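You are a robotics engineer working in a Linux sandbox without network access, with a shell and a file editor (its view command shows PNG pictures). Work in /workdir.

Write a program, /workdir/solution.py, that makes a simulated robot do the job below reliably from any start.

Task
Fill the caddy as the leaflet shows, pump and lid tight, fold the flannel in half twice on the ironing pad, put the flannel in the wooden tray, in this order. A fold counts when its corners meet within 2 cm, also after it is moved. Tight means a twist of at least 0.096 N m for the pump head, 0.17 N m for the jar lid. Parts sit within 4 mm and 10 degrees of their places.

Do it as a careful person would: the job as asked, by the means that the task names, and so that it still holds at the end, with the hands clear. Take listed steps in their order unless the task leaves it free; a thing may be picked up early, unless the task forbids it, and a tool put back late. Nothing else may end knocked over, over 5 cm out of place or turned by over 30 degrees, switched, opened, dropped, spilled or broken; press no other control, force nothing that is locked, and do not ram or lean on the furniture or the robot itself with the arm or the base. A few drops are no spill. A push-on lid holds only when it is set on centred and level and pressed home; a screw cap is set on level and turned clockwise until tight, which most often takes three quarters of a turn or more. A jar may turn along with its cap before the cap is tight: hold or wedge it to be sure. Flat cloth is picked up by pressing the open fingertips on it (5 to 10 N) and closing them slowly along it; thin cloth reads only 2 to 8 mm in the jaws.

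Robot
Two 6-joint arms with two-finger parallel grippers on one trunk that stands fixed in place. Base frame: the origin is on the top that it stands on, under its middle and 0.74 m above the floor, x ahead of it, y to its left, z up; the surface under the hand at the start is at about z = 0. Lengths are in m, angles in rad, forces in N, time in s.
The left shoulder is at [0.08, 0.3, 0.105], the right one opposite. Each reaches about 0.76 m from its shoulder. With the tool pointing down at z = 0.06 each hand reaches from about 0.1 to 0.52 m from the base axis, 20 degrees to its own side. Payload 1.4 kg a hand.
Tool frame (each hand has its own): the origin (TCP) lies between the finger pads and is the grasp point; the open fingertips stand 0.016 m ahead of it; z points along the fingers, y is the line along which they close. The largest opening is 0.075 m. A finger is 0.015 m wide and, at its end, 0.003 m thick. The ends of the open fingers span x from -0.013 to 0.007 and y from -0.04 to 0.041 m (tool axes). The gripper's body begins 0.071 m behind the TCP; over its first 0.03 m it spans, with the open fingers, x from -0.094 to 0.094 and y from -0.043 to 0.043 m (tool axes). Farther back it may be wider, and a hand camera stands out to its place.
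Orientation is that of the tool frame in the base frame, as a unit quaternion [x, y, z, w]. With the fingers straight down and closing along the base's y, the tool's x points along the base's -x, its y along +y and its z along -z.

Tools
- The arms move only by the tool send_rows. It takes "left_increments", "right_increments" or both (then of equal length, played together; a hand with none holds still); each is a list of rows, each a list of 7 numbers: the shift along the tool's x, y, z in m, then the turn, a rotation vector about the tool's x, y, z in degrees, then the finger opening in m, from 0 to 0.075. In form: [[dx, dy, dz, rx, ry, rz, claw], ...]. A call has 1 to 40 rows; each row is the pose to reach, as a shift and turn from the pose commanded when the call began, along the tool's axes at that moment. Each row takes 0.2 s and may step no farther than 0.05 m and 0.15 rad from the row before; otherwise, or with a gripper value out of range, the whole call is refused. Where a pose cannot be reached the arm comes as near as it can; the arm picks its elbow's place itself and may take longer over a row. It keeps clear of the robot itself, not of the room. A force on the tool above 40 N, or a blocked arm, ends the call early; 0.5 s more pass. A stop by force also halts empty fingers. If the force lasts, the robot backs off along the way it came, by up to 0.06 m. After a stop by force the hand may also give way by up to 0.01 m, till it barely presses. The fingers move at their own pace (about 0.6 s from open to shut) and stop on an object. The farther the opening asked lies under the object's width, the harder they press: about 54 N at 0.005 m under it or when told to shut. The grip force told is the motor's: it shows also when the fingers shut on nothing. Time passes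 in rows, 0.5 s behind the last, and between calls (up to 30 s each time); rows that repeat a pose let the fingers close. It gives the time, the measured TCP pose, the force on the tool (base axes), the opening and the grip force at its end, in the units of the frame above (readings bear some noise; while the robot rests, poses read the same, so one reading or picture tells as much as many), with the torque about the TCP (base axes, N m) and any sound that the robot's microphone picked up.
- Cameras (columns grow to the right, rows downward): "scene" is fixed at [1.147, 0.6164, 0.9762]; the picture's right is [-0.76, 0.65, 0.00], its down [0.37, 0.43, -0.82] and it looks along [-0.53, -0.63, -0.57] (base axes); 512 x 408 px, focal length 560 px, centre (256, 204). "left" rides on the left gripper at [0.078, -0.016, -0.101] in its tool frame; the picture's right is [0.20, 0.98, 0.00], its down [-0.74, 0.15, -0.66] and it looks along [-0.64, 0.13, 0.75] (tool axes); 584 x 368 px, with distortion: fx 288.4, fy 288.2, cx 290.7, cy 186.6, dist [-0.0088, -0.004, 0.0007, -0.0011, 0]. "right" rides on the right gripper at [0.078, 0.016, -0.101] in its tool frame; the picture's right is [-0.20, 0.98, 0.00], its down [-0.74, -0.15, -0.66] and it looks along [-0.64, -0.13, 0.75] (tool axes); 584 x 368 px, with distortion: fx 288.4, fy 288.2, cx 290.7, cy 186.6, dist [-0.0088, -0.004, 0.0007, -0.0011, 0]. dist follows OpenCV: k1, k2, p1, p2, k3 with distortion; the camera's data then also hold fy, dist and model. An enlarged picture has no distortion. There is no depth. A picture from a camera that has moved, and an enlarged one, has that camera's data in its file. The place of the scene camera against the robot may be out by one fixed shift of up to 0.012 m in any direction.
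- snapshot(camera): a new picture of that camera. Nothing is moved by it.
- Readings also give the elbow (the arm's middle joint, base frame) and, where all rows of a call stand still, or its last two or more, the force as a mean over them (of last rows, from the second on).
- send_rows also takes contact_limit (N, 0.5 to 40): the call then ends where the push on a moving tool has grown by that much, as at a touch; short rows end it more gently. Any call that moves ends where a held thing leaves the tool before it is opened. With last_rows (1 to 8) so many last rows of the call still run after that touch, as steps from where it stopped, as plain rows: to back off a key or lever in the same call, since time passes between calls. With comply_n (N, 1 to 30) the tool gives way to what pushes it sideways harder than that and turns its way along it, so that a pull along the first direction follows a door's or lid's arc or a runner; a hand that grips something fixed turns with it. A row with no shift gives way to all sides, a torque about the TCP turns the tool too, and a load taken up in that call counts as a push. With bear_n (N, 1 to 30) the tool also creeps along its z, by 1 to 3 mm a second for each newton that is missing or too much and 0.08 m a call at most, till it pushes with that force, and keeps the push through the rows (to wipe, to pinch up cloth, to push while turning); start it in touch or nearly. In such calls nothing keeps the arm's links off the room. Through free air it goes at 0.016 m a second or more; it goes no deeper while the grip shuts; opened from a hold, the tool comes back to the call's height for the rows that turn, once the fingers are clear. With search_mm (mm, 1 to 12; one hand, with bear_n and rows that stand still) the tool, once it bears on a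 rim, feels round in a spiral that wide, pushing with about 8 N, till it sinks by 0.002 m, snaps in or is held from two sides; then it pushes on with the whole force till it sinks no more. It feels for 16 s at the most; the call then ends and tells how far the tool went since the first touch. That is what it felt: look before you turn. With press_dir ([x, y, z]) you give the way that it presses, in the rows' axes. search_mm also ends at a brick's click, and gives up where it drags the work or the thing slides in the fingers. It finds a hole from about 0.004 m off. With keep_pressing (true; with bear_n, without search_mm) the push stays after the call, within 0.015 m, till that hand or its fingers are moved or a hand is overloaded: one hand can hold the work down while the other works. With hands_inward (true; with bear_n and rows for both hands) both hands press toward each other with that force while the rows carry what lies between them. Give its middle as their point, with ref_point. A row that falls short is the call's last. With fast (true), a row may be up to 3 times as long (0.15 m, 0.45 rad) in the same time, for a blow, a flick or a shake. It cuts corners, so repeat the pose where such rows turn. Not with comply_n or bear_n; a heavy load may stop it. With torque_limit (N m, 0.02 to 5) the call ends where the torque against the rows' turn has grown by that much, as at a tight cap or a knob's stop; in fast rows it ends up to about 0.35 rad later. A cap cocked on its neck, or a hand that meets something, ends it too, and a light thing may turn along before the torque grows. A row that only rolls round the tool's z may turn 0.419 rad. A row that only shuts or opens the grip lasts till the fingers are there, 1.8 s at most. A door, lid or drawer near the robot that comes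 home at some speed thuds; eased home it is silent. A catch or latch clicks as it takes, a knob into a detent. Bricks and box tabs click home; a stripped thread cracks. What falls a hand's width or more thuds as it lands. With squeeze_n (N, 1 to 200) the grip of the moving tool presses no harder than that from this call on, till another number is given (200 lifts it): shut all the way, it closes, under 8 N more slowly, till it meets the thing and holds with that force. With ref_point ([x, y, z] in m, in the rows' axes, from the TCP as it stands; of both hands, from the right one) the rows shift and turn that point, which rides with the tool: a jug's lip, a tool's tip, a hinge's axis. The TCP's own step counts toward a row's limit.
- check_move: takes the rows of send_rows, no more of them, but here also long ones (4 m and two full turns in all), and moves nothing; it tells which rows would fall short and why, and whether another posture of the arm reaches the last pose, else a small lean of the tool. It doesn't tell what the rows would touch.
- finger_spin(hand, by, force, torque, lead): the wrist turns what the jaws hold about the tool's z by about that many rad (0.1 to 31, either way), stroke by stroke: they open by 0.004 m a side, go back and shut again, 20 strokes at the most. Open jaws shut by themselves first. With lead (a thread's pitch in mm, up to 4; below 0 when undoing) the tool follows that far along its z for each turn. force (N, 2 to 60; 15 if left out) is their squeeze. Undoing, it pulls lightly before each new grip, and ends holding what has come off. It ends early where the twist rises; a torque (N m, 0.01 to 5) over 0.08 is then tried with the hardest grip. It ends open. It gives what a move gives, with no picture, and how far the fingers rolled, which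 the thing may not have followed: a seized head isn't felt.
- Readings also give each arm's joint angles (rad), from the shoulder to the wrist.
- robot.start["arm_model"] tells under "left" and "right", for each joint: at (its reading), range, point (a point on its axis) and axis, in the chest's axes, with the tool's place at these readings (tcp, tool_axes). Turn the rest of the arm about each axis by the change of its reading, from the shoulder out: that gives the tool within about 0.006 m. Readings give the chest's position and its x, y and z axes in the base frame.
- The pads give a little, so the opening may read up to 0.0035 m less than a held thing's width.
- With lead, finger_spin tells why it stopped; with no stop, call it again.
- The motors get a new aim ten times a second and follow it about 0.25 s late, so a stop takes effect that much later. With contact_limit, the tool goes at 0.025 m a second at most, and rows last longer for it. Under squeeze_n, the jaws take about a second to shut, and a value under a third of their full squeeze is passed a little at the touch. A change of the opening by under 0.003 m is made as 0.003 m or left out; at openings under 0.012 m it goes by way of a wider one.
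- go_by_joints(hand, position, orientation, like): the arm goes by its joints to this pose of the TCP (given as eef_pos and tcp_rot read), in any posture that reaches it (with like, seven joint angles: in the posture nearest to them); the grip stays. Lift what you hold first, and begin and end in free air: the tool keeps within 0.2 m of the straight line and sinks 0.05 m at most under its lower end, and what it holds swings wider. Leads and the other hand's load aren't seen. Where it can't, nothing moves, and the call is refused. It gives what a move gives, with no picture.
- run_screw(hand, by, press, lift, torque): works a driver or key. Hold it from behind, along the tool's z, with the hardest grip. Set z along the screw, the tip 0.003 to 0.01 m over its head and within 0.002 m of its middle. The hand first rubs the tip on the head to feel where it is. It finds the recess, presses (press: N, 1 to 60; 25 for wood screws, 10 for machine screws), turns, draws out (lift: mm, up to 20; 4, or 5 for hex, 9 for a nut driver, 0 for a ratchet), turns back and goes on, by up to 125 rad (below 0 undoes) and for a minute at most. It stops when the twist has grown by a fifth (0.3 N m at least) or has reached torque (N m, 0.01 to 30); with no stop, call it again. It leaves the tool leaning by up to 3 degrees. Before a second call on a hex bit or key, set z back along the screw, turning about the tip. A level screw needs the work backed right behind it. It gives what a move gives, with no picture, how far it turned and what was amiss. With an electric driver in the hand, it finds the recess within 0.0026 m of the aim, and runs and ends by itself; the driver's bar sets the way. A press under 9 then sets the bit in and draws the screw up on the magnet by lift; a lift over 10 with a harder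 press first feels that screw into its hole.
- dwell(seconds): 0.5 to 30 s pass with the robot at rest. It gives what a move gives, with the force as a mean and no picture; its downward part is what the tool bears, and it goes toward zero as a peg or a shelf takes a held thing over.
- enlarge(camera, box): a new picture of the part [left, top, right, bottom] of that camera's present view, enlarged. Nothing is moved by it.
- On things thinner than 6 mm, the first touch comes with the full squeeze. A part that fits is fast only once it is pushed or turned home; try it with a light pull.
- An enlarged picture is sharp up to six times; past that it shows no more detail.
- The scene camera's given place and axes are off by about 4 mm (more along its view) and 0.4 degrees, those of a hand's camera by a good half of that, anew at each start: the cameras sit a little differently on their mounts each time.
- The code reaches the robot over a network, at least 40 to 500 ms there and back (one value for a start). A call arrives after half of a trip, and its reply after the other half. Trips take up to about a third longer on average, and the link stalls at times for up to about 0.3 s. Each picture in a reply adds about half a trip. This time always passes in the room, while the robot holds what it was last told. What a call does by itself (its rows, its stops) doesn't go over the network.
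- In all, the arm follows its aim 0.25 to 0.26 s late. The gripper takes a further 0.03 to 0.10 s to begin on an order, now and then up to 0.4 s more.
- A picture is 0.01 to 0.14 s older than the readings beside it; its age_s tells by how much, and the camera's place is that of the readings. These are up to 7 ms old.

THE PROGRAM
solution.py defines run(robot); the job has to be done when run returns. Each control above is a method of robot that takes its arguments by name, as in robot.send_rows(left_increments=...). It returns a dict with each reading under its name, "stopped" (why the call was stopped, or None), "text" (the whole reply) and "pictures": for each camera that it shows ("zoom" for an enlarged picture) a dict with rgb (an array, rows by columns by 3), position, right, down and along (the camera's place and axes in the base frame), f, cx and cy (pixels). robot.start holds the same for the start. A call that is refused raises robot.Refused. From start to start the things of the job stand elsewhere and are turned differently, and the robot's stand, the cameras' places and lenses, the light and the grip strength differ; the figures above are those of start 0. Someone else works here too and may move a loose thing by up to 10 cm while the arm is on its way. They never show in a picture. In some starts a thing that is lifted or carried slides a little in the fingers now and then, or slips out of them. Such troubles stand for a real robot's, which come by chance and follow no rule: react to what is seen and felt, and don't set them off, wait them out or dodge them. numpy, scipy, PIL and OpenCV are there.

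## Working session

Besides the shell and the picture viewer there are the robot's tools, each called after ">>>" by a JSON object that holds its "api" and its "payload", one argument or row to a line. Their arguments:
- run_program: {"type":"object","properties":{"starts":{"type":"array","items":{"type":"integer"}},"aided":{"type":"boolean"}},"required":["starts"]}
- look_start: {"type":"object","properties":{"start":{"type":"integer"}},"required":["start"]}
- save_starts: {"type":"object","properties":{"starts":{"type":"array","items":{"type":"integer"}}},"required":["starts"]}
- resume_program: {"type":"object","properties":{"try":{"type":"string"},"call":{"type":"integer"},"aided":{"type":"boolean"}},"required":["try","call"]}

Start 0 reads:
time: 0.0
left_eef_pos: [0.3972, 0.2967, 0.1096]
left_tcp_rot: [-0.001, 1.0, -0.002, -0.011]
left_wrist_force: [-0.3, 0.6, 0.0]
left_torque: [-0.02, 0.04, 0.01]
left_gripper_width: 0.0749
left_gripper_force: 0.0
left_joint angles: [0.007, 0.449, 0.0, 1.339, 1.377, 1.566, 0.007]
left_elbow: [0.1939, 0.299, 0.3432]
right_eef_pos: [0.1879, -0.6293, 0.1173]
right_tcp_rot: [0.002, 1.0, -0.009, 0.0]
right_wrist_force: [0.5, 0.0, -0.4]
right_torque: [-0.02, 0.02, 0.0]
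right_gripper_width: 0.0749
right_gripper_force: 0.1
right_joint angles: [-1.086, 0.372, 0.0, 1.415, 1.34, 1.58, -1.082]
right_elbow: [0.114, -0.4019, 0.3512]
chest position: [-0.0001, -0.0001, 0.1048]
chest axes: [[1.0, 0.0, 0.0], [0.0, 1.0, 0.0], [0.0, 0.0, 1.0]]
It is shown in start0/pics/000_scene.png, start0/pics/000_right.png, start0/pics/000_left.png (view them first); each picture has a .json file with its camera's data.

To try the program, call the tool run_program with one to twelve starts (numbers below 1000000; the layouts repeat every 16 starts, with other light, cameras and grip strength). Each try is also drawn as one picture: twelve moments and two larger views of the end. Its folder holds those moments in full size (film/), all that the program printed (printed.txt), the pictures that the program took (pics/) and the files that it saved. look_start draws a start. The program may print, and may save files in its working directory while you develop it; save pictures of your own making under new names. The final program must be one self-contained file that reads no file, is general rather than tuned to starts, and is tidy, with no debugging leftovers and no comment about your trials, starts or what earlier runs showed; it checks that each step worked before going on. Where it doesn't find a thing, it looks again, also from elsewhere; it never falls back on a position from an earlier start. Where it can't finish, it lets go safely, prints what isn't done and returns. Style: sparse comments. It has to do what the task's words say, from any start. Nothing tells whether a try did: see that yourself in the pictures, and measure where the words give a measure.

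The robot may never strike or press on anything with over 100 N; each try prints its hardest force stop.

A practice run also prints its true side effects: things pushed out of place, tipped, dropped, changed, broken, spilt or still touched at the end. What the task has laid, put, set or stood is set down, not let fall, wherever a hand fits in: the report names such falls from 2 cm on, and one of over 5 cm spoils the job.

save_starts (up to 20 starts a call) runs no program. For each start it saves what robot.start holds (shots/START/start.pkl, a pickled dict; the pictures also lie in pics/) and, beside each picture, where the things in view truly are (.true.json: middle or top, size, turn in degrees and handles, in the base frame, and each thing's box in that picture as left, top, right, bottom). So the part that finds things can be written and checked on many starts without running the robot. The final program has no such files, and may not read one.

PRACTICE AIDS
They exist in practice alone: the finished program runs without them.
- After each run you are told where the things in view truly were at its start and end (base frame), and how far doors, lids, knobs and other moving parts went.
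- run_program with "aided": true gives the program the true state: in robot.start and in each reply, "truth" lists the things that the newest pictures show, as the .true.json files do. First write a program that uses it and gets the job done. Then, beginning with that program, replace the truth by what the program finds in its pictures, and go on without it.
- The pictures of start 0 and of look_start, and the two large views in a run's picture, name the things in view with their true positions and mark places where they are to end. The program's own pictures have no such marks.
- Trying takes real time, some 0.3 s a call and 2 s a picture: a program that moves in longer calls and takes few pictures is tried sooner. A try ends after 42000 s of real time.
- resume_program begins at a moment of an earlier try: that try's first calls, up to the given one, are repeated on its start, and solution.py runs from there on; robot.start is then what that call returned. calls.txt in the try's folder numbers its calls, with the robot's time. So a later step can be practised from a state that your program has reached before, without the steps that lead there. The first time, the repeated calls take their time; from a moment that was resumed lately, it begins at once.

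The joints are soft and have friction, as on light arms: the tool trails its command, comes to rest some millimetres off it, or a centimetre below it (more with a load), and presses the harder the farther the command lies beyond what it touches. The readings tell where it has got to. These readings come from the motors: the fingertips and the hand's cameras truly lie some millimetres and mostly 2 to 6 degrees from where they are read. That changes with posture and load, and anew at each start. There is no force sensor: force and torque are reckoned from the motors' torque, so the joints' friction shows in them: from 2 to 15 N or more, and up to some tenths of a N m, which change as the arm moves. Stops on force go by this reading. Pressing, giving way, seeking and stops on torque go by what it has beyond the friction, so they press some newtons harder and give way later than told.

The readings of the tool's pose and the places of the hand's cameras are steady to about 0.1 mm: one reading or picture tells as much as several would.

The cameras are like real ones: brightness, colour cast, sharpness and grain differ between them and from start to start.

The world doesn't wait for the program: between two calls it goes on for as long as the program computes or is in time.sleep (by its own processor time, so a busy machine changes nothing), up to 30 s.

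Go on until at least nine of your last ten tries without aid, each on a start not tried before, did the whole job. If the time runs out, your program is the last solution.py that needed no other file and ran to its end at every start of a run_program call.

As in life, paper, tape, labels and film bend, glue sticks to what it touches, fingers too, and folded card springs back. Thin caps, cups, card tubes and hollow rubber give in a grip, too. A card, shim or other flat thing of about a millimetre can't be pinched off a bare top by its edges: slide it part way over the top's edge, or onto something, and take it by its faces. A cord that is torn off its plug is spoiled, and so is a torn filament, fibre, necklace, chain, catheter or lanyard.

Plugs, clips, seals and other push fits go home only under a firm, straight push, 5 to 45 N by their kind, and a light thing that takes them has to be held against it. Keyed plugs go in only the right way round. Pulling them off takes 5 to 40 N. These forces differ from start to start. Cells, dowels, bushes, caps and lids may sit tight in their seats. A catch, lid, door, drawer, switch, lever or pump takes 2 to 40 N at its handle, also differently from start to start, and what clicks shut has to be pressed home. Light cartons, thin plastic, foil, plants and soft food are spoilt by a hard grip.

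```bash
cd /workdir; ls -laR . | head -50; cat start0/pics/*.json; nproc; free -g; python3 -c "import sys, numpy, scipy, cv2, PIL; print(sys.version, numpy.__version__, scipy.__version__, cv2.__version__, PIL.__version__)"; pip list 2>/dev/null
```

```text
.:
total 16
drwxr-xr-x  4 agent agent 4096 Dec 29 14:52 .
drwxr-xr-x 22 root  root  4096 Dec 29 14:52 ..
drwxr-xr-x  2 agent agent 4096 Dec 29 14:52 pics
drwxr-xr-x  3 agent agent 4096 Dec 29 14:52 start0

./pics:
total 8
drwxr-xr-x 2 agent agent 4096 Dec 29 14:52 .
drwxr-xr-x 4 agent agent 4096 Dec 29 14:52 ..

./start0:
total 12
drwxr-xr-x 3 agent agent 4096 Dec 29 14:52 .
drwxr-xr-x 4 agent agent 4096 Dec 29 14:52 ..
drwxr-xr-x 2 agent agent 4096 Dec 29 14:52 pics

./start0/pics:
total 948
drwxr-xr-x 2 agent agent   4096 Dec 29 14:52 .
drwxr-xr-x 3 agent agent   4096 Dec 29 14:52 ..
-rw-r--r-- 1 agent agent    274 Jan  1  1970 000_left.json
-rw-r--r-- 1 agent agent 278888 Jan  1  1970 000_left.png
-rw-r--r-- 1 agent agent    279 Jan  1  1970 000_right.json
-rw-r--r-- 1 agent agent 311602 Jan  1  1970 000_right.png
-rw-r--r-- 1 agent agent    196 Jan  1  1970 000_scene.json
-rw-r--r-- 1 agent agent 348166 Jan  1  1970 000_scene.png
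{"position": [0.3216, 0.281, 0.2117], "right": [-0.2029, 0.9792, 0.0011], "down": [0.753, 0.1552, 0.6395], "along": [0.626, 0.1306, -0.7688], "f": 288.4, "cx": 290.7, "cy": 186.6, "fy": 288.2, "dist": [-0.0088, -0.004, 0.0007, -0.0011, 0], "model": "radial", "age_s": 0.045}{"position": [0.1088, -0.611, 0.2176], "right": [0.2077, 0.9781, -0.0161], "down": [0.7376, -0.1459, 0.6593], "along": [0.6425, -0.1487, -0.7517], "f": 288.4, "cx": 290.7, "cy": 186.6, "fy": 288.2, "dist": [-0.0088, -0.004, 0.0007, -0.0011, 0], "model": "radial", "age_s": 0.047}{"position": [1.147, 0.6164, 0.9762], "right": [-0.7624, 0.6471, 0.0], "down": [0.366, 0.4312, -0.8247], "along": [-0.5336, -0.6288, -0.5656], "f": 560.5, "cx": 256.0, "cy": 204.0, "age_s": 0.032}2
               total        used        free      shared  buff/cache   available
Mem:               3           0           3           0           0           3
Swap:              0           0           0
3.13.15 (main, Aug  5 2026, 12:25:43) [GCC 15.3.0] 2.3.5 1.16.1 4.12.0 12.3.0
```

View /workdir/start0/pics/000_scene.png

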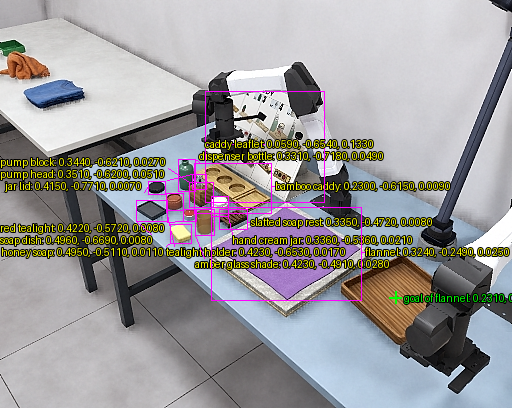

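View /workdir/start0/pics/000_left.png

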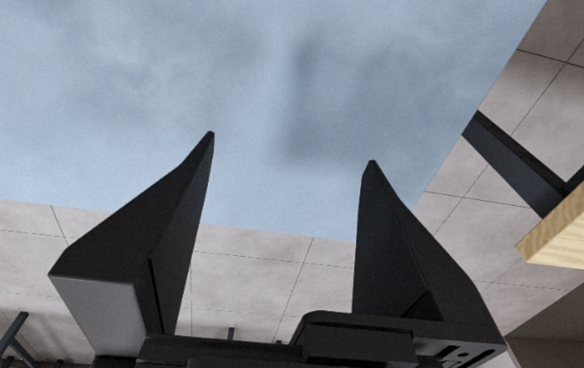

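View /workdir/start0/pics/000_right.png

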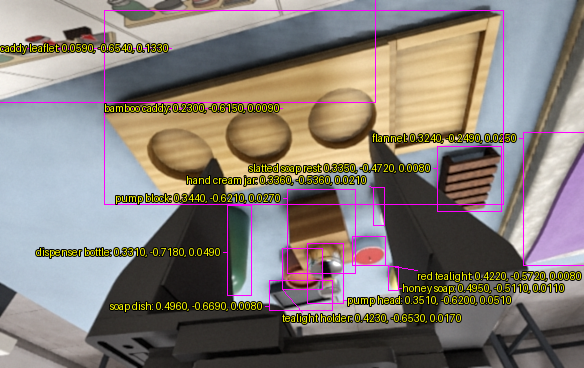

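>>> {"api": "save_starts", "payload": {
  "starts": [0,1,2,3,4,5,6,7,8,9,10,11,12,13,14,15]
}}

```text
shots/0: start.pkl, pics/000_scene.true.json, pics/000_right.true.json, pics/000_left.true.json
shots/1: start.pkl, pics/000_scene.true.json, pics/000_right.true.json, pics/000_left.true.json
shots/2: start.pkl, pics/000_scene.true.json, pics/000_right.true.json, pics/000_left.true.json
shots/3: start.pkl, pics/000_scene.true.json, pics/000_right.true.json, pics/000_left.true.json
shots/4: start.pkl, pics/000_scene.true.json, pics/000_right.true.json, pics/000_left.true.json
shots/5: start.pkl, pics/000_scene.true.json, pics/000_right.true.json, pics/000_left.true.json
shots/6: start.pkl, pics/000_scene.true.json, pics/000_right.true.json, pics/000_left.true.json
shots/7: start.pkl, pics/000_scene.true.json, pics/000_right.true.json, pics/000_left.true.json
shots/8: start.pkl, pics/000_scene.true.json, pics/000_right.true.json, pics/000_left.true.json
shots/9: start.pkl, pics/000_scene.true.json, pics/000_right.true.json, pics/000_left.true.json
shots/10: start.pkl, pics/000_scene.true.json, pics/000_right.true.json, pics/000_left.true.json
shots/11: start.pkl, pics/000_scene.true.json, pics/000_right.true.json, pics/000_left.true.json
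shots/12: start.pkl, pics/000_scene.true.json, pics/000_right.true.json, pics/000_left.true.json
shots/13: start.pkl, pics/000_scene.true.json, pics/000_right.true.json, pics/000_left.true.json
shots/14: start.pkl, pics/000_scene.true.json, pics/000_right.true.json, pics/000_left.true.json
shots/15: start.pkl, pics/000_scene.true.json, pics/000_right.true.json, pics/000_left.true.json
```

```bash
cd /workdir; ls -R shots/0; cat shots/0/pics/000_scene.true.json; echo; python3 -c "
import pickle
d=pickle.load(open('shots/0/start.pkl','rb'))
for k,v in d.items():
    if k=='pictures':
        for c,p in v.items(): print(c,{a:(b.shape if a=='rgb' else b) for a,b in p.items()})
    else: print(k,':',v)
"
```

```text
shots/0:
pics
start.pkl

shots/0/pics:
000_left.json
000_left.png
000_left.true.json
000_right.json
000_right.png
000_right.true.json
000_scene.json
000_scene.png
000_scene.true.json
{"time_s": 0.0, "things": [{"name": "dispenser bottle", "centre": [0.331, -0.718, 0.049], "size": [0.05, 0.05, 0.098], "yaw": 115.0, "tilt": 0, "foot_top_z": [0.0, 0.098], "box": [178, 159, 195, 191]}, {"name": "hand cream jar", "centre": [0.336, -0.536, 0.021], "size": [0.05, 0.05, 0.042], "yaw": 95.0, "tilt": 0, "foot_top_z": [0.0, 0.042], "box": [211, 196, 228, 216]}, {"name": "tealight holder", "centre": [0.423, -0.653, 0.017], "size": [0.05, 0.05, 0.033], "yaw": 89.0, "tilt": 0, "foot_top_z": [0.0, 0.033], "box": [166, 193, 183, 210]}, {"name": "red tealight", "centre": [0.422, -0.572, 0.008], "size": [0.038, 0.038, 0.016], "yaw": 62.0, "tilt": 0, "foot_top_z": [0.0, 0.016], "box": [183, 209, 196, 221]}, {"name": "amber glass shade", "centre": [0.423, -0.491, 0.028], "size": [0.051, 0.051, 0.055], "yaw": 89.0, "tilt": 0, "foot_top_z": [0.0, 0.055], "box": [195, 209, 214, 235]},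 {"name": "soap dish", "centre": [0.496, -0.669, 0.008], "size": [0.055, 0.079, 0.016], "yaw": -173.0, "tilt": 0, "foot_top_z": [0.0, 0.016], "box": [136, 200, 167, 221]}, {"name": "slatted soap rest", "centre": [0.335, -0.472, 0.008], "size": [0.045, 0.069, 0.016], "yaw": 90.0, "tilt": 0, "foot_top_z": [0.0, 0.016], "box": [219, 209, 247, 229]}, {"name": "honey soap", "centre": [0.495, -0.511, 0.011], "size": [0.042, 0.065, 0.021], "yaw": 171.0, "tilt": 0, "foot_top_z": [0.0, 0.021], "box": [170, 224, 191, 243]}, {"name": "pump head", "centre": [0.351, -0.62, 0.051], "size": [0.031, 0.044, 0.087], "yaw": 95.0, "tilt": 0, "foot_top_z": [0.007, 0.094], "box": [192, 174, 206, 189]}, {"name": "jar lid", "centre": [0.415, -0.771, 0.007], "size": [0.052, 0.052, 0.014], "yaw": 91.0, "tilt": 0, "foot_top_z": [0.0, 0.014], "box": [148, 181, 165, 194]}, {"name": "flannel", "centre": [0.324, -0.249, 0.025], "corners": [[0.48, -0.384, 0.026], [0.459, -0.103, 0.027], [0.176, -0.119, 0.025], [0.197, -0.4, 0.025]], "top_z": 0.028, "own_corners": [[0.48, -0.384, 0.026], [0.459, -0.103, 0.027], [0.176, -0.119, 0.025], [0.197, -0.4, 0.025]], "lies_open": 1.0, "box": [211, 207, 361, 300]}, {"name": "ironing pad", "top": [0.325, -0.25, 0.022], "size": [0.326, 0.326], "yaw": 92.0}, {"name": "wooden tray", "top": [0.231, 0.061, 0.005], "size": [0.198, 0.198], "yaw": 82.0}, {"name": "bamboo caddy", "centre": [0.23, -0.615, 0.009], "size": [0.276, 0.096, 0.018], "yaw": 90.0, "tilt": 0, "foot_top_z": [0.0, 0.018], "box": [194, 163, 271, 213]}, {"name": "caddy leaflet", "centre": [0.059, -0.654, 0.133], "size": [0.42, 0.193, 0.265], "yaw": 90.0, "tilt": 0, "foot_top_z": [0.0, 0.265], "box": [205, 91, 324, 202]}, {"name": "pump block", "centre": [0.344, -0.621, 0.027], "size": [0.052, 0.052, 0.054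], "yaw": 95.0, "tilt": 0, "foot_top_z": [0.0, 0.054], "box": [189, 182, 213, 207]}]}
stopped : None
text : time: 0.0
left_eef_pos: [0.3972, 0.2967, 0.1096]
left_tcp_rot: [-0.001, 1.0, -0.002, -0.011]
left_wrist_force: [-0.3, 0.6, 0.0]
left_torque: [-0.02, 0.04, 0.01]
left_gripper_width: 0.0749
left_gripper_force: 0.0
left_joint angles: [0.007, 0.449, 0.0, 1.339, 1.377, 1.566, 0.007]
left_elbow: [0.1939, 0.299, 0.3432]
right_eef_pos: [0.1879, -0.6293, 0.1173]
right_tcp_rot: [0.002, 1.0, -0.009, 0.0]
right_wrist_force: [0.5, 0.0, -0.4]
right_torque: [-0.02, 0.02, 0.0]
right_gripper_width: 0.0749
right_gripper_force: 0.1
right_joint angles: [-1.086, 0.372, 0.0, 1.415, 1.34, 1.58, -1.082]
right_elbow: [0.114, -0.4019, 0.3512]
chest position: [-0.0001, -0.0001, 0.1048]
chest axes: [[1.0, 0.0, 0.0], [0.0, 1.0, 0.0], [0.0, 0.0, 1.0]]
time : 0.0
left_eef_pos : [0.3972, 0.2967, 0.1096]
left_tcp_rot : [-0.001, 1.0, -0.002, -0.011]
left_wrist_force : [-0.3, 0.6, 0.0]
left_torque : [-0.02, 0.04, 0.01]
left_gripper_width : 0.0749
left_gripper_force : 0.0
left_joint angles : [0.007, 0.449, 0.0, 1.339, 1.377, 1.566, 0.007]
left_elbow : [0.1939, 0.299, 0.3432]
right_eef_pos : [0.1879, -0.6293, 0.1173]
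right_tcp_rot : [0.002, 1.0, -0.009, 0.0]
right_wrist_force : [0.5, 0.0, -0.4]
right_torque : [-0.02, 0.02, 0.0]
right_gripper_width : 0.0749
right_gripper_force : 0.1
right_joint angles : [-1.086, 0.372, 0.0, 1.415, 1.34, 1.58, -1.082]
right_elbow : [0.114, -0.4019, 0.3512]
chest position : [-0.0001, -0.0001, 0.1048]
chest axes : [[1.0, 0.0, 0.0], [0.0, 1.0, 0.0], [0.0, 0.0, 1.0]]
scene {'position': array([1.147 , 0.6164, 0.9762]), 'right': array([-0.7624,  0.6471,  0.    ]), 'down': array([ 0.366 ,  0.4312, -0.8247]), 'along': array([-0.5336, -0.6288, -0.5656]), 'f': 560.5, 'cx': 256.0, 'cy': 204.0, 'age_s': 0.032, 'rgb': (408, 512, 3)}
right {'position': array([ 0.1088, -0.611 ,  0.2176]), 'right': array([ 0.2077,  0.9781, -0.0161]), 'down': array([ 0.7376, -0.1459,  0.6593]), 'along': array([ 0.6425, -0.1487, -0.7517]), 'f': 288.4, 'cx': 290.7, 'cy': 186.6, 'fy': 288.2, 'dist': array([-0.0088, -0.004 ,  0.0007, -0.0011,  0.    ]), 'model': 'radial', 'age_s': 0.047, 'rgb': (368, 584, 3)}
left {'position': array([0.3216, 0.281 , 0.2117]), 'right': array([-0.2029,  0.9792,  0.0011]), 'down': array([0.753 , 0.1552, 0.6395]), 'along': array([ 0.626 ,  0.1306, -0.7688]), 'f': 288.4, 'cx': 290.7, 'cy': 186.6, 'fy': 288.2, 'dist': array([-0.0088, -0.004 ,  0.0007, -0.0011,  0.    ]), 'model': 'radial', 'age_s': 0.045, 'rgb': (368, 584, 3)}
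arm_model : {'left': {'at': [0.00628, 0.4482, 0.0, 1.33937, 1.37654, 1.56626, 0.00733], 'range': [[-2.58309, 3.01942], [-1.53589, 2.05949], [0.0, 0.0], [0.03491, 3.05433], [-1.53589, 1.53589], [0.03491, 3.10669], [-2.05949, 2.05949]], 'point': [[0.06, 0.3, -0.0409], [0.08, 0.2998, 0.0], [0.08, 0.2998, 0.0], [0.1944, 0.2991, 0.2379], [0.4466, 0.2975, 0.2438], [0.4844, 0.2973, 0.1689], [0.4441, 0.2974, 0.1345]], 'axis': [[0.0, 0.0, -1.0], [0.0063, 1.0, 0.0], [0.0, 0.0, 0.0], [0.0063, 1.0, 0.0], [0.0063, 1.0, 0.0], [0.9997, -0.0063, -0.0227], [0.0227, 0.0044, 0.9997]], 'slides': [False, False, False, False, False, False, False], 'tcp': [0.3971, 0.2968, 0.0046], 'tool_axes': [[-0.9997, -0.0011, 0.0227], [-0.0012, 1.0, -0.0044], [-0.0227, -0.0044, -0.9997]]}, 'right': {'at': [-1.08612, 0.37106, 0.0, 1.41546, 1.33971, 1.57917, -1.08228], 'range': [[-2.58309, 3.01942], [-1.53589, 2.05949], [0.0, 0.0], [0.03491, 3.05433], [-1.53589, 1.53589], [0.03491, 3.10669], [-2.05949, 2.05949]], 'point': [[0.06, -0.3, -0.0409], [0.0693, -0.3177, 0.0], [0.0693, -0.3177, 0.0], [0.1139, -0.4024, 0.2461], [0.2314, -0.6255, 0.2522], [0.2503, -0.6615, 0.1788], [0.2319, -0.6271, 0.1429]], 'axis': [[0.0, 0.0, 1.0], [0.8848, 0.4659, 0.0], [0.0, 0.0, 0.0], [0.8848, 0.4659, 0.0], [0.8848, 0.4659, 0.0], [-0.4659, 0.8847, -0.0153], [-0.0003, -0.0175, -0.9998]], 'slides': [False, False, False, False, False, False, False], 'tcp': [0.1879, -0.6293, 0.012], 'tool_axes': [[-1.0, 0.0038, 0.0002], [0.0038, 0.9998, -0.0175], [-0.0003, -0.0175, -0.9998]]}}
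```

```bash
cd /workdir; mkdir -p dev; cat > dev/sheet.py <<'E'
import pickle, cv2, numpy as np, sys
def sheet(ims, cols):
    h=max(i.shape[0] for i in ims); w=max(i.shape[1] for i in ims)
    rows=(len(ims)+cols-1)//cols
    S=np.zeros((rows*h,cols*w,3),np.uint8)
    for k,i in enumerate(ims):
        S[k//cols*h:k//cols*h+i.shape[0],k%cols*w:k%cols*w+i.shape[1]]=i
    return S
if __name__=='__main__':
    for cam in ['scene','right']:
        ims=[]
        for s in range(16):
            d=pickle.load(open(f'shots/{s}/start.pkl','rb'))
            im=d['pictures'][cam]['rgb'][:,:,::-1].copy()
            cv2.putText(im,str(s),(5,25),0,0.8,(0,0,255),2)
            ims.append(im)
        cv2.imwrite(f'dev/all_{cam}.png',sheet(ims,4))
E
python3 dev/sheet.py; python3 -c "
import json,pickle
for s in range(16):
    t=json.load(open(f'shots/{s}/pics/000_scene.true.json'))
    d=pickle.load(open(f'shots/{s}/start.pkl','rb'))
    print('---',s,d['left_eef_pos'],d['right_eef_pos'],d['pictures']['scene']['position'],d['pictures']['scene']['f'],d['pictures']['right']['f'])
    for o in t['things']:
        print('  ',o['name'],o.get('centre',o.get('top')),o.get('size'),o.get('yaw'))
" | head -150
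```

```text
--- 0 [0.3972, 0.2967, 0.1096] [0.1879, -0.6293, 0.1173] [1.147  0.6164 0.9762] 560.5 288.4
   dispenser bottle [0.331, -0.718, 0.049] [0.05, 0.05, 0.098] 115.0
   hand cream jar [0.336, -0.536, 0.021] [0.05, 0.05, 0.042] 95.0
   tealight holder [0.423, -0.653, 0.017] [0.05, 0.05, 0.033] 89.0
   red tealight [0.422, -0.572, 0.008] [0.038, 0.038, 0.016] 62.0
   amber glass shade [0.423, -0.491, 0.028] [0.051, 0.051, 0.055] 89.0
   soap dish [0.496, -0.669, 0.008] [0.055, 0.079, 0.016] -173.0
   slatted soap rest [0.335, -0.472, 0.008] [0.045, 0.069, 0.016] 90.0
   honey soap [0.495, -0.511, 0.011] [0.042, 0.065, 0.021] 171.0
   pump head [0.351, -0.62, 0.051] [0.031, 0.044, 0.087] 95.0
   jar lid [0.415, -0.771, 0.007] [0.052, 0.052, 0.014] 91.0
   flannel [0.324, -0.249, 0.025] None None
   ironing pad [0.325, -0.25, 0.022] [0.326, 0.326] 92.0
   wooden tray [0.231, 0.061, 0.005] [0.198, 0.198] 82.0
   bamboo caddy [0.23, -0.615, 0.009] [0.276, 0.096, 0.018] 90.0
   caddy leaflet [0.059, -0.654, 0.133] [0.42, 0.193, 0.265] 90.0
   pump block [0.344, -0.621, 0.027] [0.052, 0.052, 0.054] 95.0
--- 1 [0.3974, 0.2965, 0.1251] [0.0853, -0.6429, 0.0821] [ 0.7536 -0.8665  0.9087] 400.2 288.4
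   dispenser bottle [0.283, -0.778, 0.049] [0.05, 0.05, 0.098] 113.0
   hand cream jar [0.275, -0.604, 0.021] [0.05, 0.05, 0.042] 82.0
   tealight holder [0.37, -0.695, 0.017] [0.05, 0.05, 0.033] 90.0
   red tealight [0.434, -0.636, 0.008] [0.038, 0.038, 0.016] 73.0
   amber glass shade [0.367, -0.556, 0.028] [0.051, 0.051, 0.055] 75.0
   soap dish [0.455, -0.785, 0.008] [0.055, 0.079, 0.016] 179.0
   slatted soap rest [0.285, -0.522, 0.008] [0.045, 0.069, 0.016] 90.0
   honey soap [0.448, -0.557, 0.011] [0.042, 0.065, 0.021] -158.0
   pump head [0.301, -0.697, 0.051] [0.031, 0.044, 0.087] 98.0
   jar lid [0.382, -0.774, 0.007] [0.052, 0.052, 0.014] 91.0
   flannel [0.297, -0.3, 0.025] None None
   ironing pad [0.299, -0.301, 0.022] [0.326, 0.326] 95.0
   wooden tray [0.23, 0.028, 0.005] [0.198, 0.198] 89.0
   bamboo caddy [0.18, -0.665, 0.009] [0.276, 0.096, 0.018] 90.0
   caddy leaflet [-0.06, -0.607, 0.133] [0.42, 0.193, 0.265] 81.0
   pump block [0.295, -0.698, 0.027] [0.052, 0.052, 0.054] 98.0
--- 2 [0.3962, 0.2969, 0.1076] [0.1877, -0.6287, 0.1178] [ 0.7479 -1.3899  0.9352] 560.5 288.4
   dispenser bottle [0.325, -0.729, 0.049] [0.05, 0.05, 0.098] 102.0
   hand cream jar [0.349, -0.558, 0.021] [0.05, 0.05, 0.042] 85.0
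   tealight holder [0.42, -0.645, 0.017] [0.05, 0.05, 0.033] 90.0
   red tealight [0.42, -0.585, 0.008] [0.038, 0.038, 0.016] 90.0
   amber glass shade [0.433, -0.519, 0.028] [0.051, 0.051, 0.055] 72.0
   soap dish [0.504, -0.678, 0.008] [0.055, 0.079, 0.016] 171.0
   slatted soap rest [0.344, -0.487, 0.008] [0.045, 0.069, 0.016] 85.0
   honey soap [0.51, -0.549, 0.011] [0.042, 0.065, 0.021] -178.0
   pump head [0.345, -0.637, 0.051] [0.031, 0.044, 0.087] 105.0
   jar lid [0.416, -0.758, 0.007] [0.052, 0.052, 0.014] 69.0
   flannel [0.319, -0.263, 0.025] None None
   ironing pad [0.321, -0.264, 0.022] [0.326, 0.326] 91.0
   wooden tray [0.23, 0.053, 0.005] [0.198, 0.198] 79.0
   bamboo caddy [0.23, -0.615, 0.009] [0.276, 0.096, 0.018] 90.0
   pump block [0.339, -0.638, 0.027] [0.052, 0.052, 0.054] 105.0
   caddy leaflet [-0.012, -0.643, 0.133] [0.42, 0.193, 0.265] 91.0
--- 3 [0.3966, 0.2966, 0.1098] [0.188, -0.6294, 0.1173] [ 0.953  -1.0561  0.602 ] 449.5 288.4
   dispenser bottle [0.351, -0.719, 0.049] [0.05, 0.05, 0.098] 86.0
   hand cream jar [0.326, -0.539, 0.021] [0.05, 0.05, 0.042] 94.0
   tealight holder [0.42, -0.645, 0.017] [0.05, 0.05, 0.033] 90.0
   red tealight [0.42, -0.585, 0.008] [0.038, 0.038, 0.016] 90.0
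   amber glass shade [0.429, -0.517, 0.028] [0.051, 0.051, 0.055] 86.0
   soap dish [0.497, -0.669, 0.008] [0.055, 0.079, 0.016] 178.0
   slatted soap rest [0.345, -0.467, 0.008] [0.045, 0.069, 0.016] 88.0
   honey soap [0.505, -0.552, 0.011] [0.042, 0.065, 0.021] 168.0
   pump head [0.342, -0.618, 0.051] [0.031, 0.044, 0.087] 81.0
   jar lid [0.448, -0.753, 0.007] [0.052, 0.052, 0.014] 89.0
   flannel [0.293, -0.262, 0.025] None None
   ironing pad [0.294, -0.263, 0.022] [0.326, 0.326] 90.0
   wooden tray [0.255, 0.064, 0.005] [0.198, 0.198] 81.0
   bamboo caddy [0.23, -0.615, 0.009] [0.276, 0.096, 0.018] 90.0
   pump block [0.336, -0.617, 0.027] [0.052, 0.052, 0.054] 81.0
   caddy leaflet [-0.015, -0.64, 0.133] [0.42, 0.193, 0.265] 81.0
--- 4 [0.397, 0.2968, 0.1103] [0.1879, -0.6289, 0.1171] [ 1.3215 -1.2262  0.5412] 547.3 288.4
   dispenser bottle [0.33, -0.739, 0.049] [0.05, 0.05, 0.098] 98.0
   hand cream jar [0.321, -0.55, 0.021] [0.05, 0.05, 0.042] 84.0
   tealight holder [0.414, -0.646, 0.017] [0.05, 0.05, 0.033] 94.0
   red tealight [0.411, -0.562, 0.008] [0.038, 0.038, 0.016] 96.0
   amber glass shade [0.42, -0.48, 0.028] [0.051, 0.051, 0.055] 79.0
   soap dish [0.501, -0.695, 0.008] [0.055, 0.079, 0.016] 161.0
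   slatted soap rest [0.335, -0.472, 0.008] [0.045, 0.069, 0.016] 90.0
   honey soap [0.505, -0.492, 0.011] [0.042, 0.065, 0.021] -162.0
   pump head [0.339, -0.631, 0.051] [0.031, 0.044, 0.087] 87.0
   jar lid [0.413, -0.769, 0.007] [0.052, 0.052, 0.014] 82.0
   flannel [0.31, -0.254, 0.025] None None
   ironing pad [0.311, -0.255, 0.022] [0.326, 0.326] 88.0
   wooden tray [0.363, 0.072, 0.005] [0.198, 0.198] 78.0
   bamboo caddy [0.23, -0.615, 0.009] [0.276, 0.096, 0.018] 90.0
   caddy leaflet [0.022, -0.671, 0.133] [0.42, 0.193, 0.265] 99.0
   pump block [0.333, -0.63, 0.027] [0.052, 0.052, 0.054] 87.0
--- 5 [0.3989, 0.2968, 0.1141] [0.188, -0.6284, 0.1173] [ 0.7747 -1.3961  0.859 ] 560.5 288.4
   dispenser bottle [0.344, -0.704, 0.049] [0.05, 0.05, 0.098] 110.0
   hand cream jar [0.33, -0.542, 0.021] [0.05, 0.05, 0.042] 86.0
   tealight holder [0.422, -0.648, 0.017] [0.05, 0.05, 0.033] 89.0
   red tealight [0.437, -0.567, 0.008] [0.038, 0.038, 0.016] 52.0
   amber glass shade [0.429, -0.47, 0.028] [0.051, 0.051, 0.055] 73.0
   soap dish [0.502, -0.695, 0.008] [0.055, 0.079, 0.016] -170.0
   slatted soap rest [0.338, -0.457, 0.008] [0.045, 0.069, 0.016] 84.0
   honey soap [0.513, -0.497, 0.011] [0.042, 0.065, 0.021] 167.0
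   pump head [0.348, -0.619, 0.051] [0.031, 0.044, 0.087] 93.0
   jar lid [0.423, -0.746, 0.007] [0.052, 0.052, 0.014] 97.0
   flannel [0.309, -0.246, 0.025] None None
   ironing pad [0.31, -0.247, 0.022] [0.326, 0.326] 91.0
   wooden tray [0.295, 0.084, 0.005] [0.198, 0.198] 77.0
   bamboo caddy [0.23, -0.615, 0.009] [0.276, 0.096, 0.018] 90.0
   pump block [0.342, -0.619, 0.027] [0.052, 0.052, 0.054] 93.0
   caddy leaflet [0.002, -0.656, 0.133] [0.42, 0.193, 0.265] 100.0
--- 6 [0.3982, 0.2963, 0.1014] [0.1878, -0.6288, 0.1198] [ 0.965  -0.8434  0.8903] 413.8 288.4
   dispenser bottle [0.325, -0.703, 0.049] [0.05, 0.05, 0.098] 98.0
   hand cream jar [0.335, -0.545, 0.021] [0.05, 0.05, 0.042] 90.0
   tealight holder [0.416, -0.648, 0.017] [0.05, 0.05, 0.033] 94.0
   red tealight [0.46, -0.57, 0.008] [0.038, 0.038, 0.016] 87.0
   amber glass shade [0.431, -0.503, 0.028] [0.051, 0.051, 0.055] 94.0
   soap dish [0.505, -0.705, 0.008] [0.055, 0.079, 0.016] -176.0
   slatted soap rest [0.351, -0.48, 0.008] [0.045, 0.069, 0.016] 89.0
   honey soap [0.505, -0.487, 0.011] [0.042, 0.065, 0.021] -163.0
   pump head [0.327, -0.621, 0.051] [0.031, 0.044, 0.087] 89.0
   jar lid [0.415, -0.758, 0.007] [0.052, 0.052, 0.014] 102.0
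   flannel [0.305, -0.259, 0.025] None None
   ironing pad [0.307, -0.261, 0.022] [0.326, 0.326] 90.0
   wooden tray [0.304, 0.09, 0.005] [0.198, 0.198] 118.0
   bamboo caddy [0.23, -0.615, 0.009] [0.276, 0.096, 0.018] 90.0
   pump block [0.321, -0.621, 0.027] [0.052, 0.052, 0.054] 89.0
   caddy leaflet [0.065, -0.688, 0.133] [0.42, 0.193, 0.265] 89.0
--- 7 [0.398, 0.2972, 0.1098] [0.1874, -0.6291, 0.1172] [ 0.9303 -0.8374  0.8948] 402.3 288.4
   dispenser bottle [0.333, -0.716, 0.049] [0.05, 0.05, 0.098] 86.0
   hand cream jar [0.352, -0.552, 0.021] [0.05, 0.05, 0.042] 91.0
   tealight holder [0.409, -0.647, 0.017] [0.05, 0.05, 0.033] 85.0
   red tealight [0.414, -0.581, 0.008] [0.038, 0.038, 0.016] 95.0
   amber glass shade [0.431, -0.51, 0.028] [0.051, 0.051, 0.055] 100.0
   soap dish [0.496, -0.726, 0.008] [0.055, 0.079, 0.016] 179.0
   slatted soap rest [0.351, -0.488, 0.008] [0.045, 0.069, 0.016] 92.0
   honey soap [0.514, -0.53, 0.011] [0.042, 0.065, 0.021] 173.0
   pump head [0.327, -0.627, 0.051] [0.031, 0.044, 0.087] 90.0
   jar lid [0.41, -0.717, 0.007] [0.052, 0.052, 0.014] 90.0
   flannel [0.294, -0.261, 0.025] None None
   ironing pad [0.295, -0.262, 0.022] [0.326, 0.326] 91.0
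   wooden tray [0.348, 0.072, 0.005] [0.198, 0.198] 123.0
   bamboo caddy [0.23, -0.615, 0.009] [0.276, 0.096, 0.018] 90.0
   pump block [0.321, -0.627, 0.027] [0.052, 0.052, 0.054] 90.0
   caddy leaflet [0.011, -0.652, 0.133] [0.42, 0.193, 0.265] 90.0
--- 8 [0.3979, 0.2964, 0.1108] [0.1874, -0.6292, 0.1168] [1.2032 0.6159 1.0011] 560.5 288.4
   dispenser bottle [0.334, -0.735, 0.049] [0.05, 0.05, 0.098] 72.0
   hand cream jar [0.324, -0.549, 0.021] [0.05, 0.05, 0.042] 89.0
   tealight holder [0.42, -0.645, 0.017] [0.05, 0.05, 0.033] 90.0
   red tealight [0.389, -0.557, 0.008] [0.038, 0.038, 0.016] 92.0
   amber glass shade [0.503, -0.478, 0.028] [0.051, 0.051, 0.055] 102.0
   soap dish [0.5, -0.672, 0.008] [0.055, 0.079, 0.016] -174.0
   slatted soap rest [0.368, -0.467, 0.008] [0.045, 0.069, 0.016] 83.0
   honey soap [0.499, -0.572, 0.011] [0.042, 0.065, 0.021] 177.0
   pump head [0.338, -0.639, 0.051] [0.031, 0.044, 0.087] 97.0
   jar lid [0.447, -0.761, 0.007] [0.052, 0.052, 0.014] 76.0
   flannel [0.331, -0.259, 0.025] None None
   ironing pad [0.332, -0.26, 0.022] [0.326, 0.326] 90.0
   wooden tray [0.367, 0.056, 0.005] [0.198, 0.198] 73.0Exception ignored on flushing sys.stdout:
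BrokenPipeError: [Errno 32] Broken pipe
```

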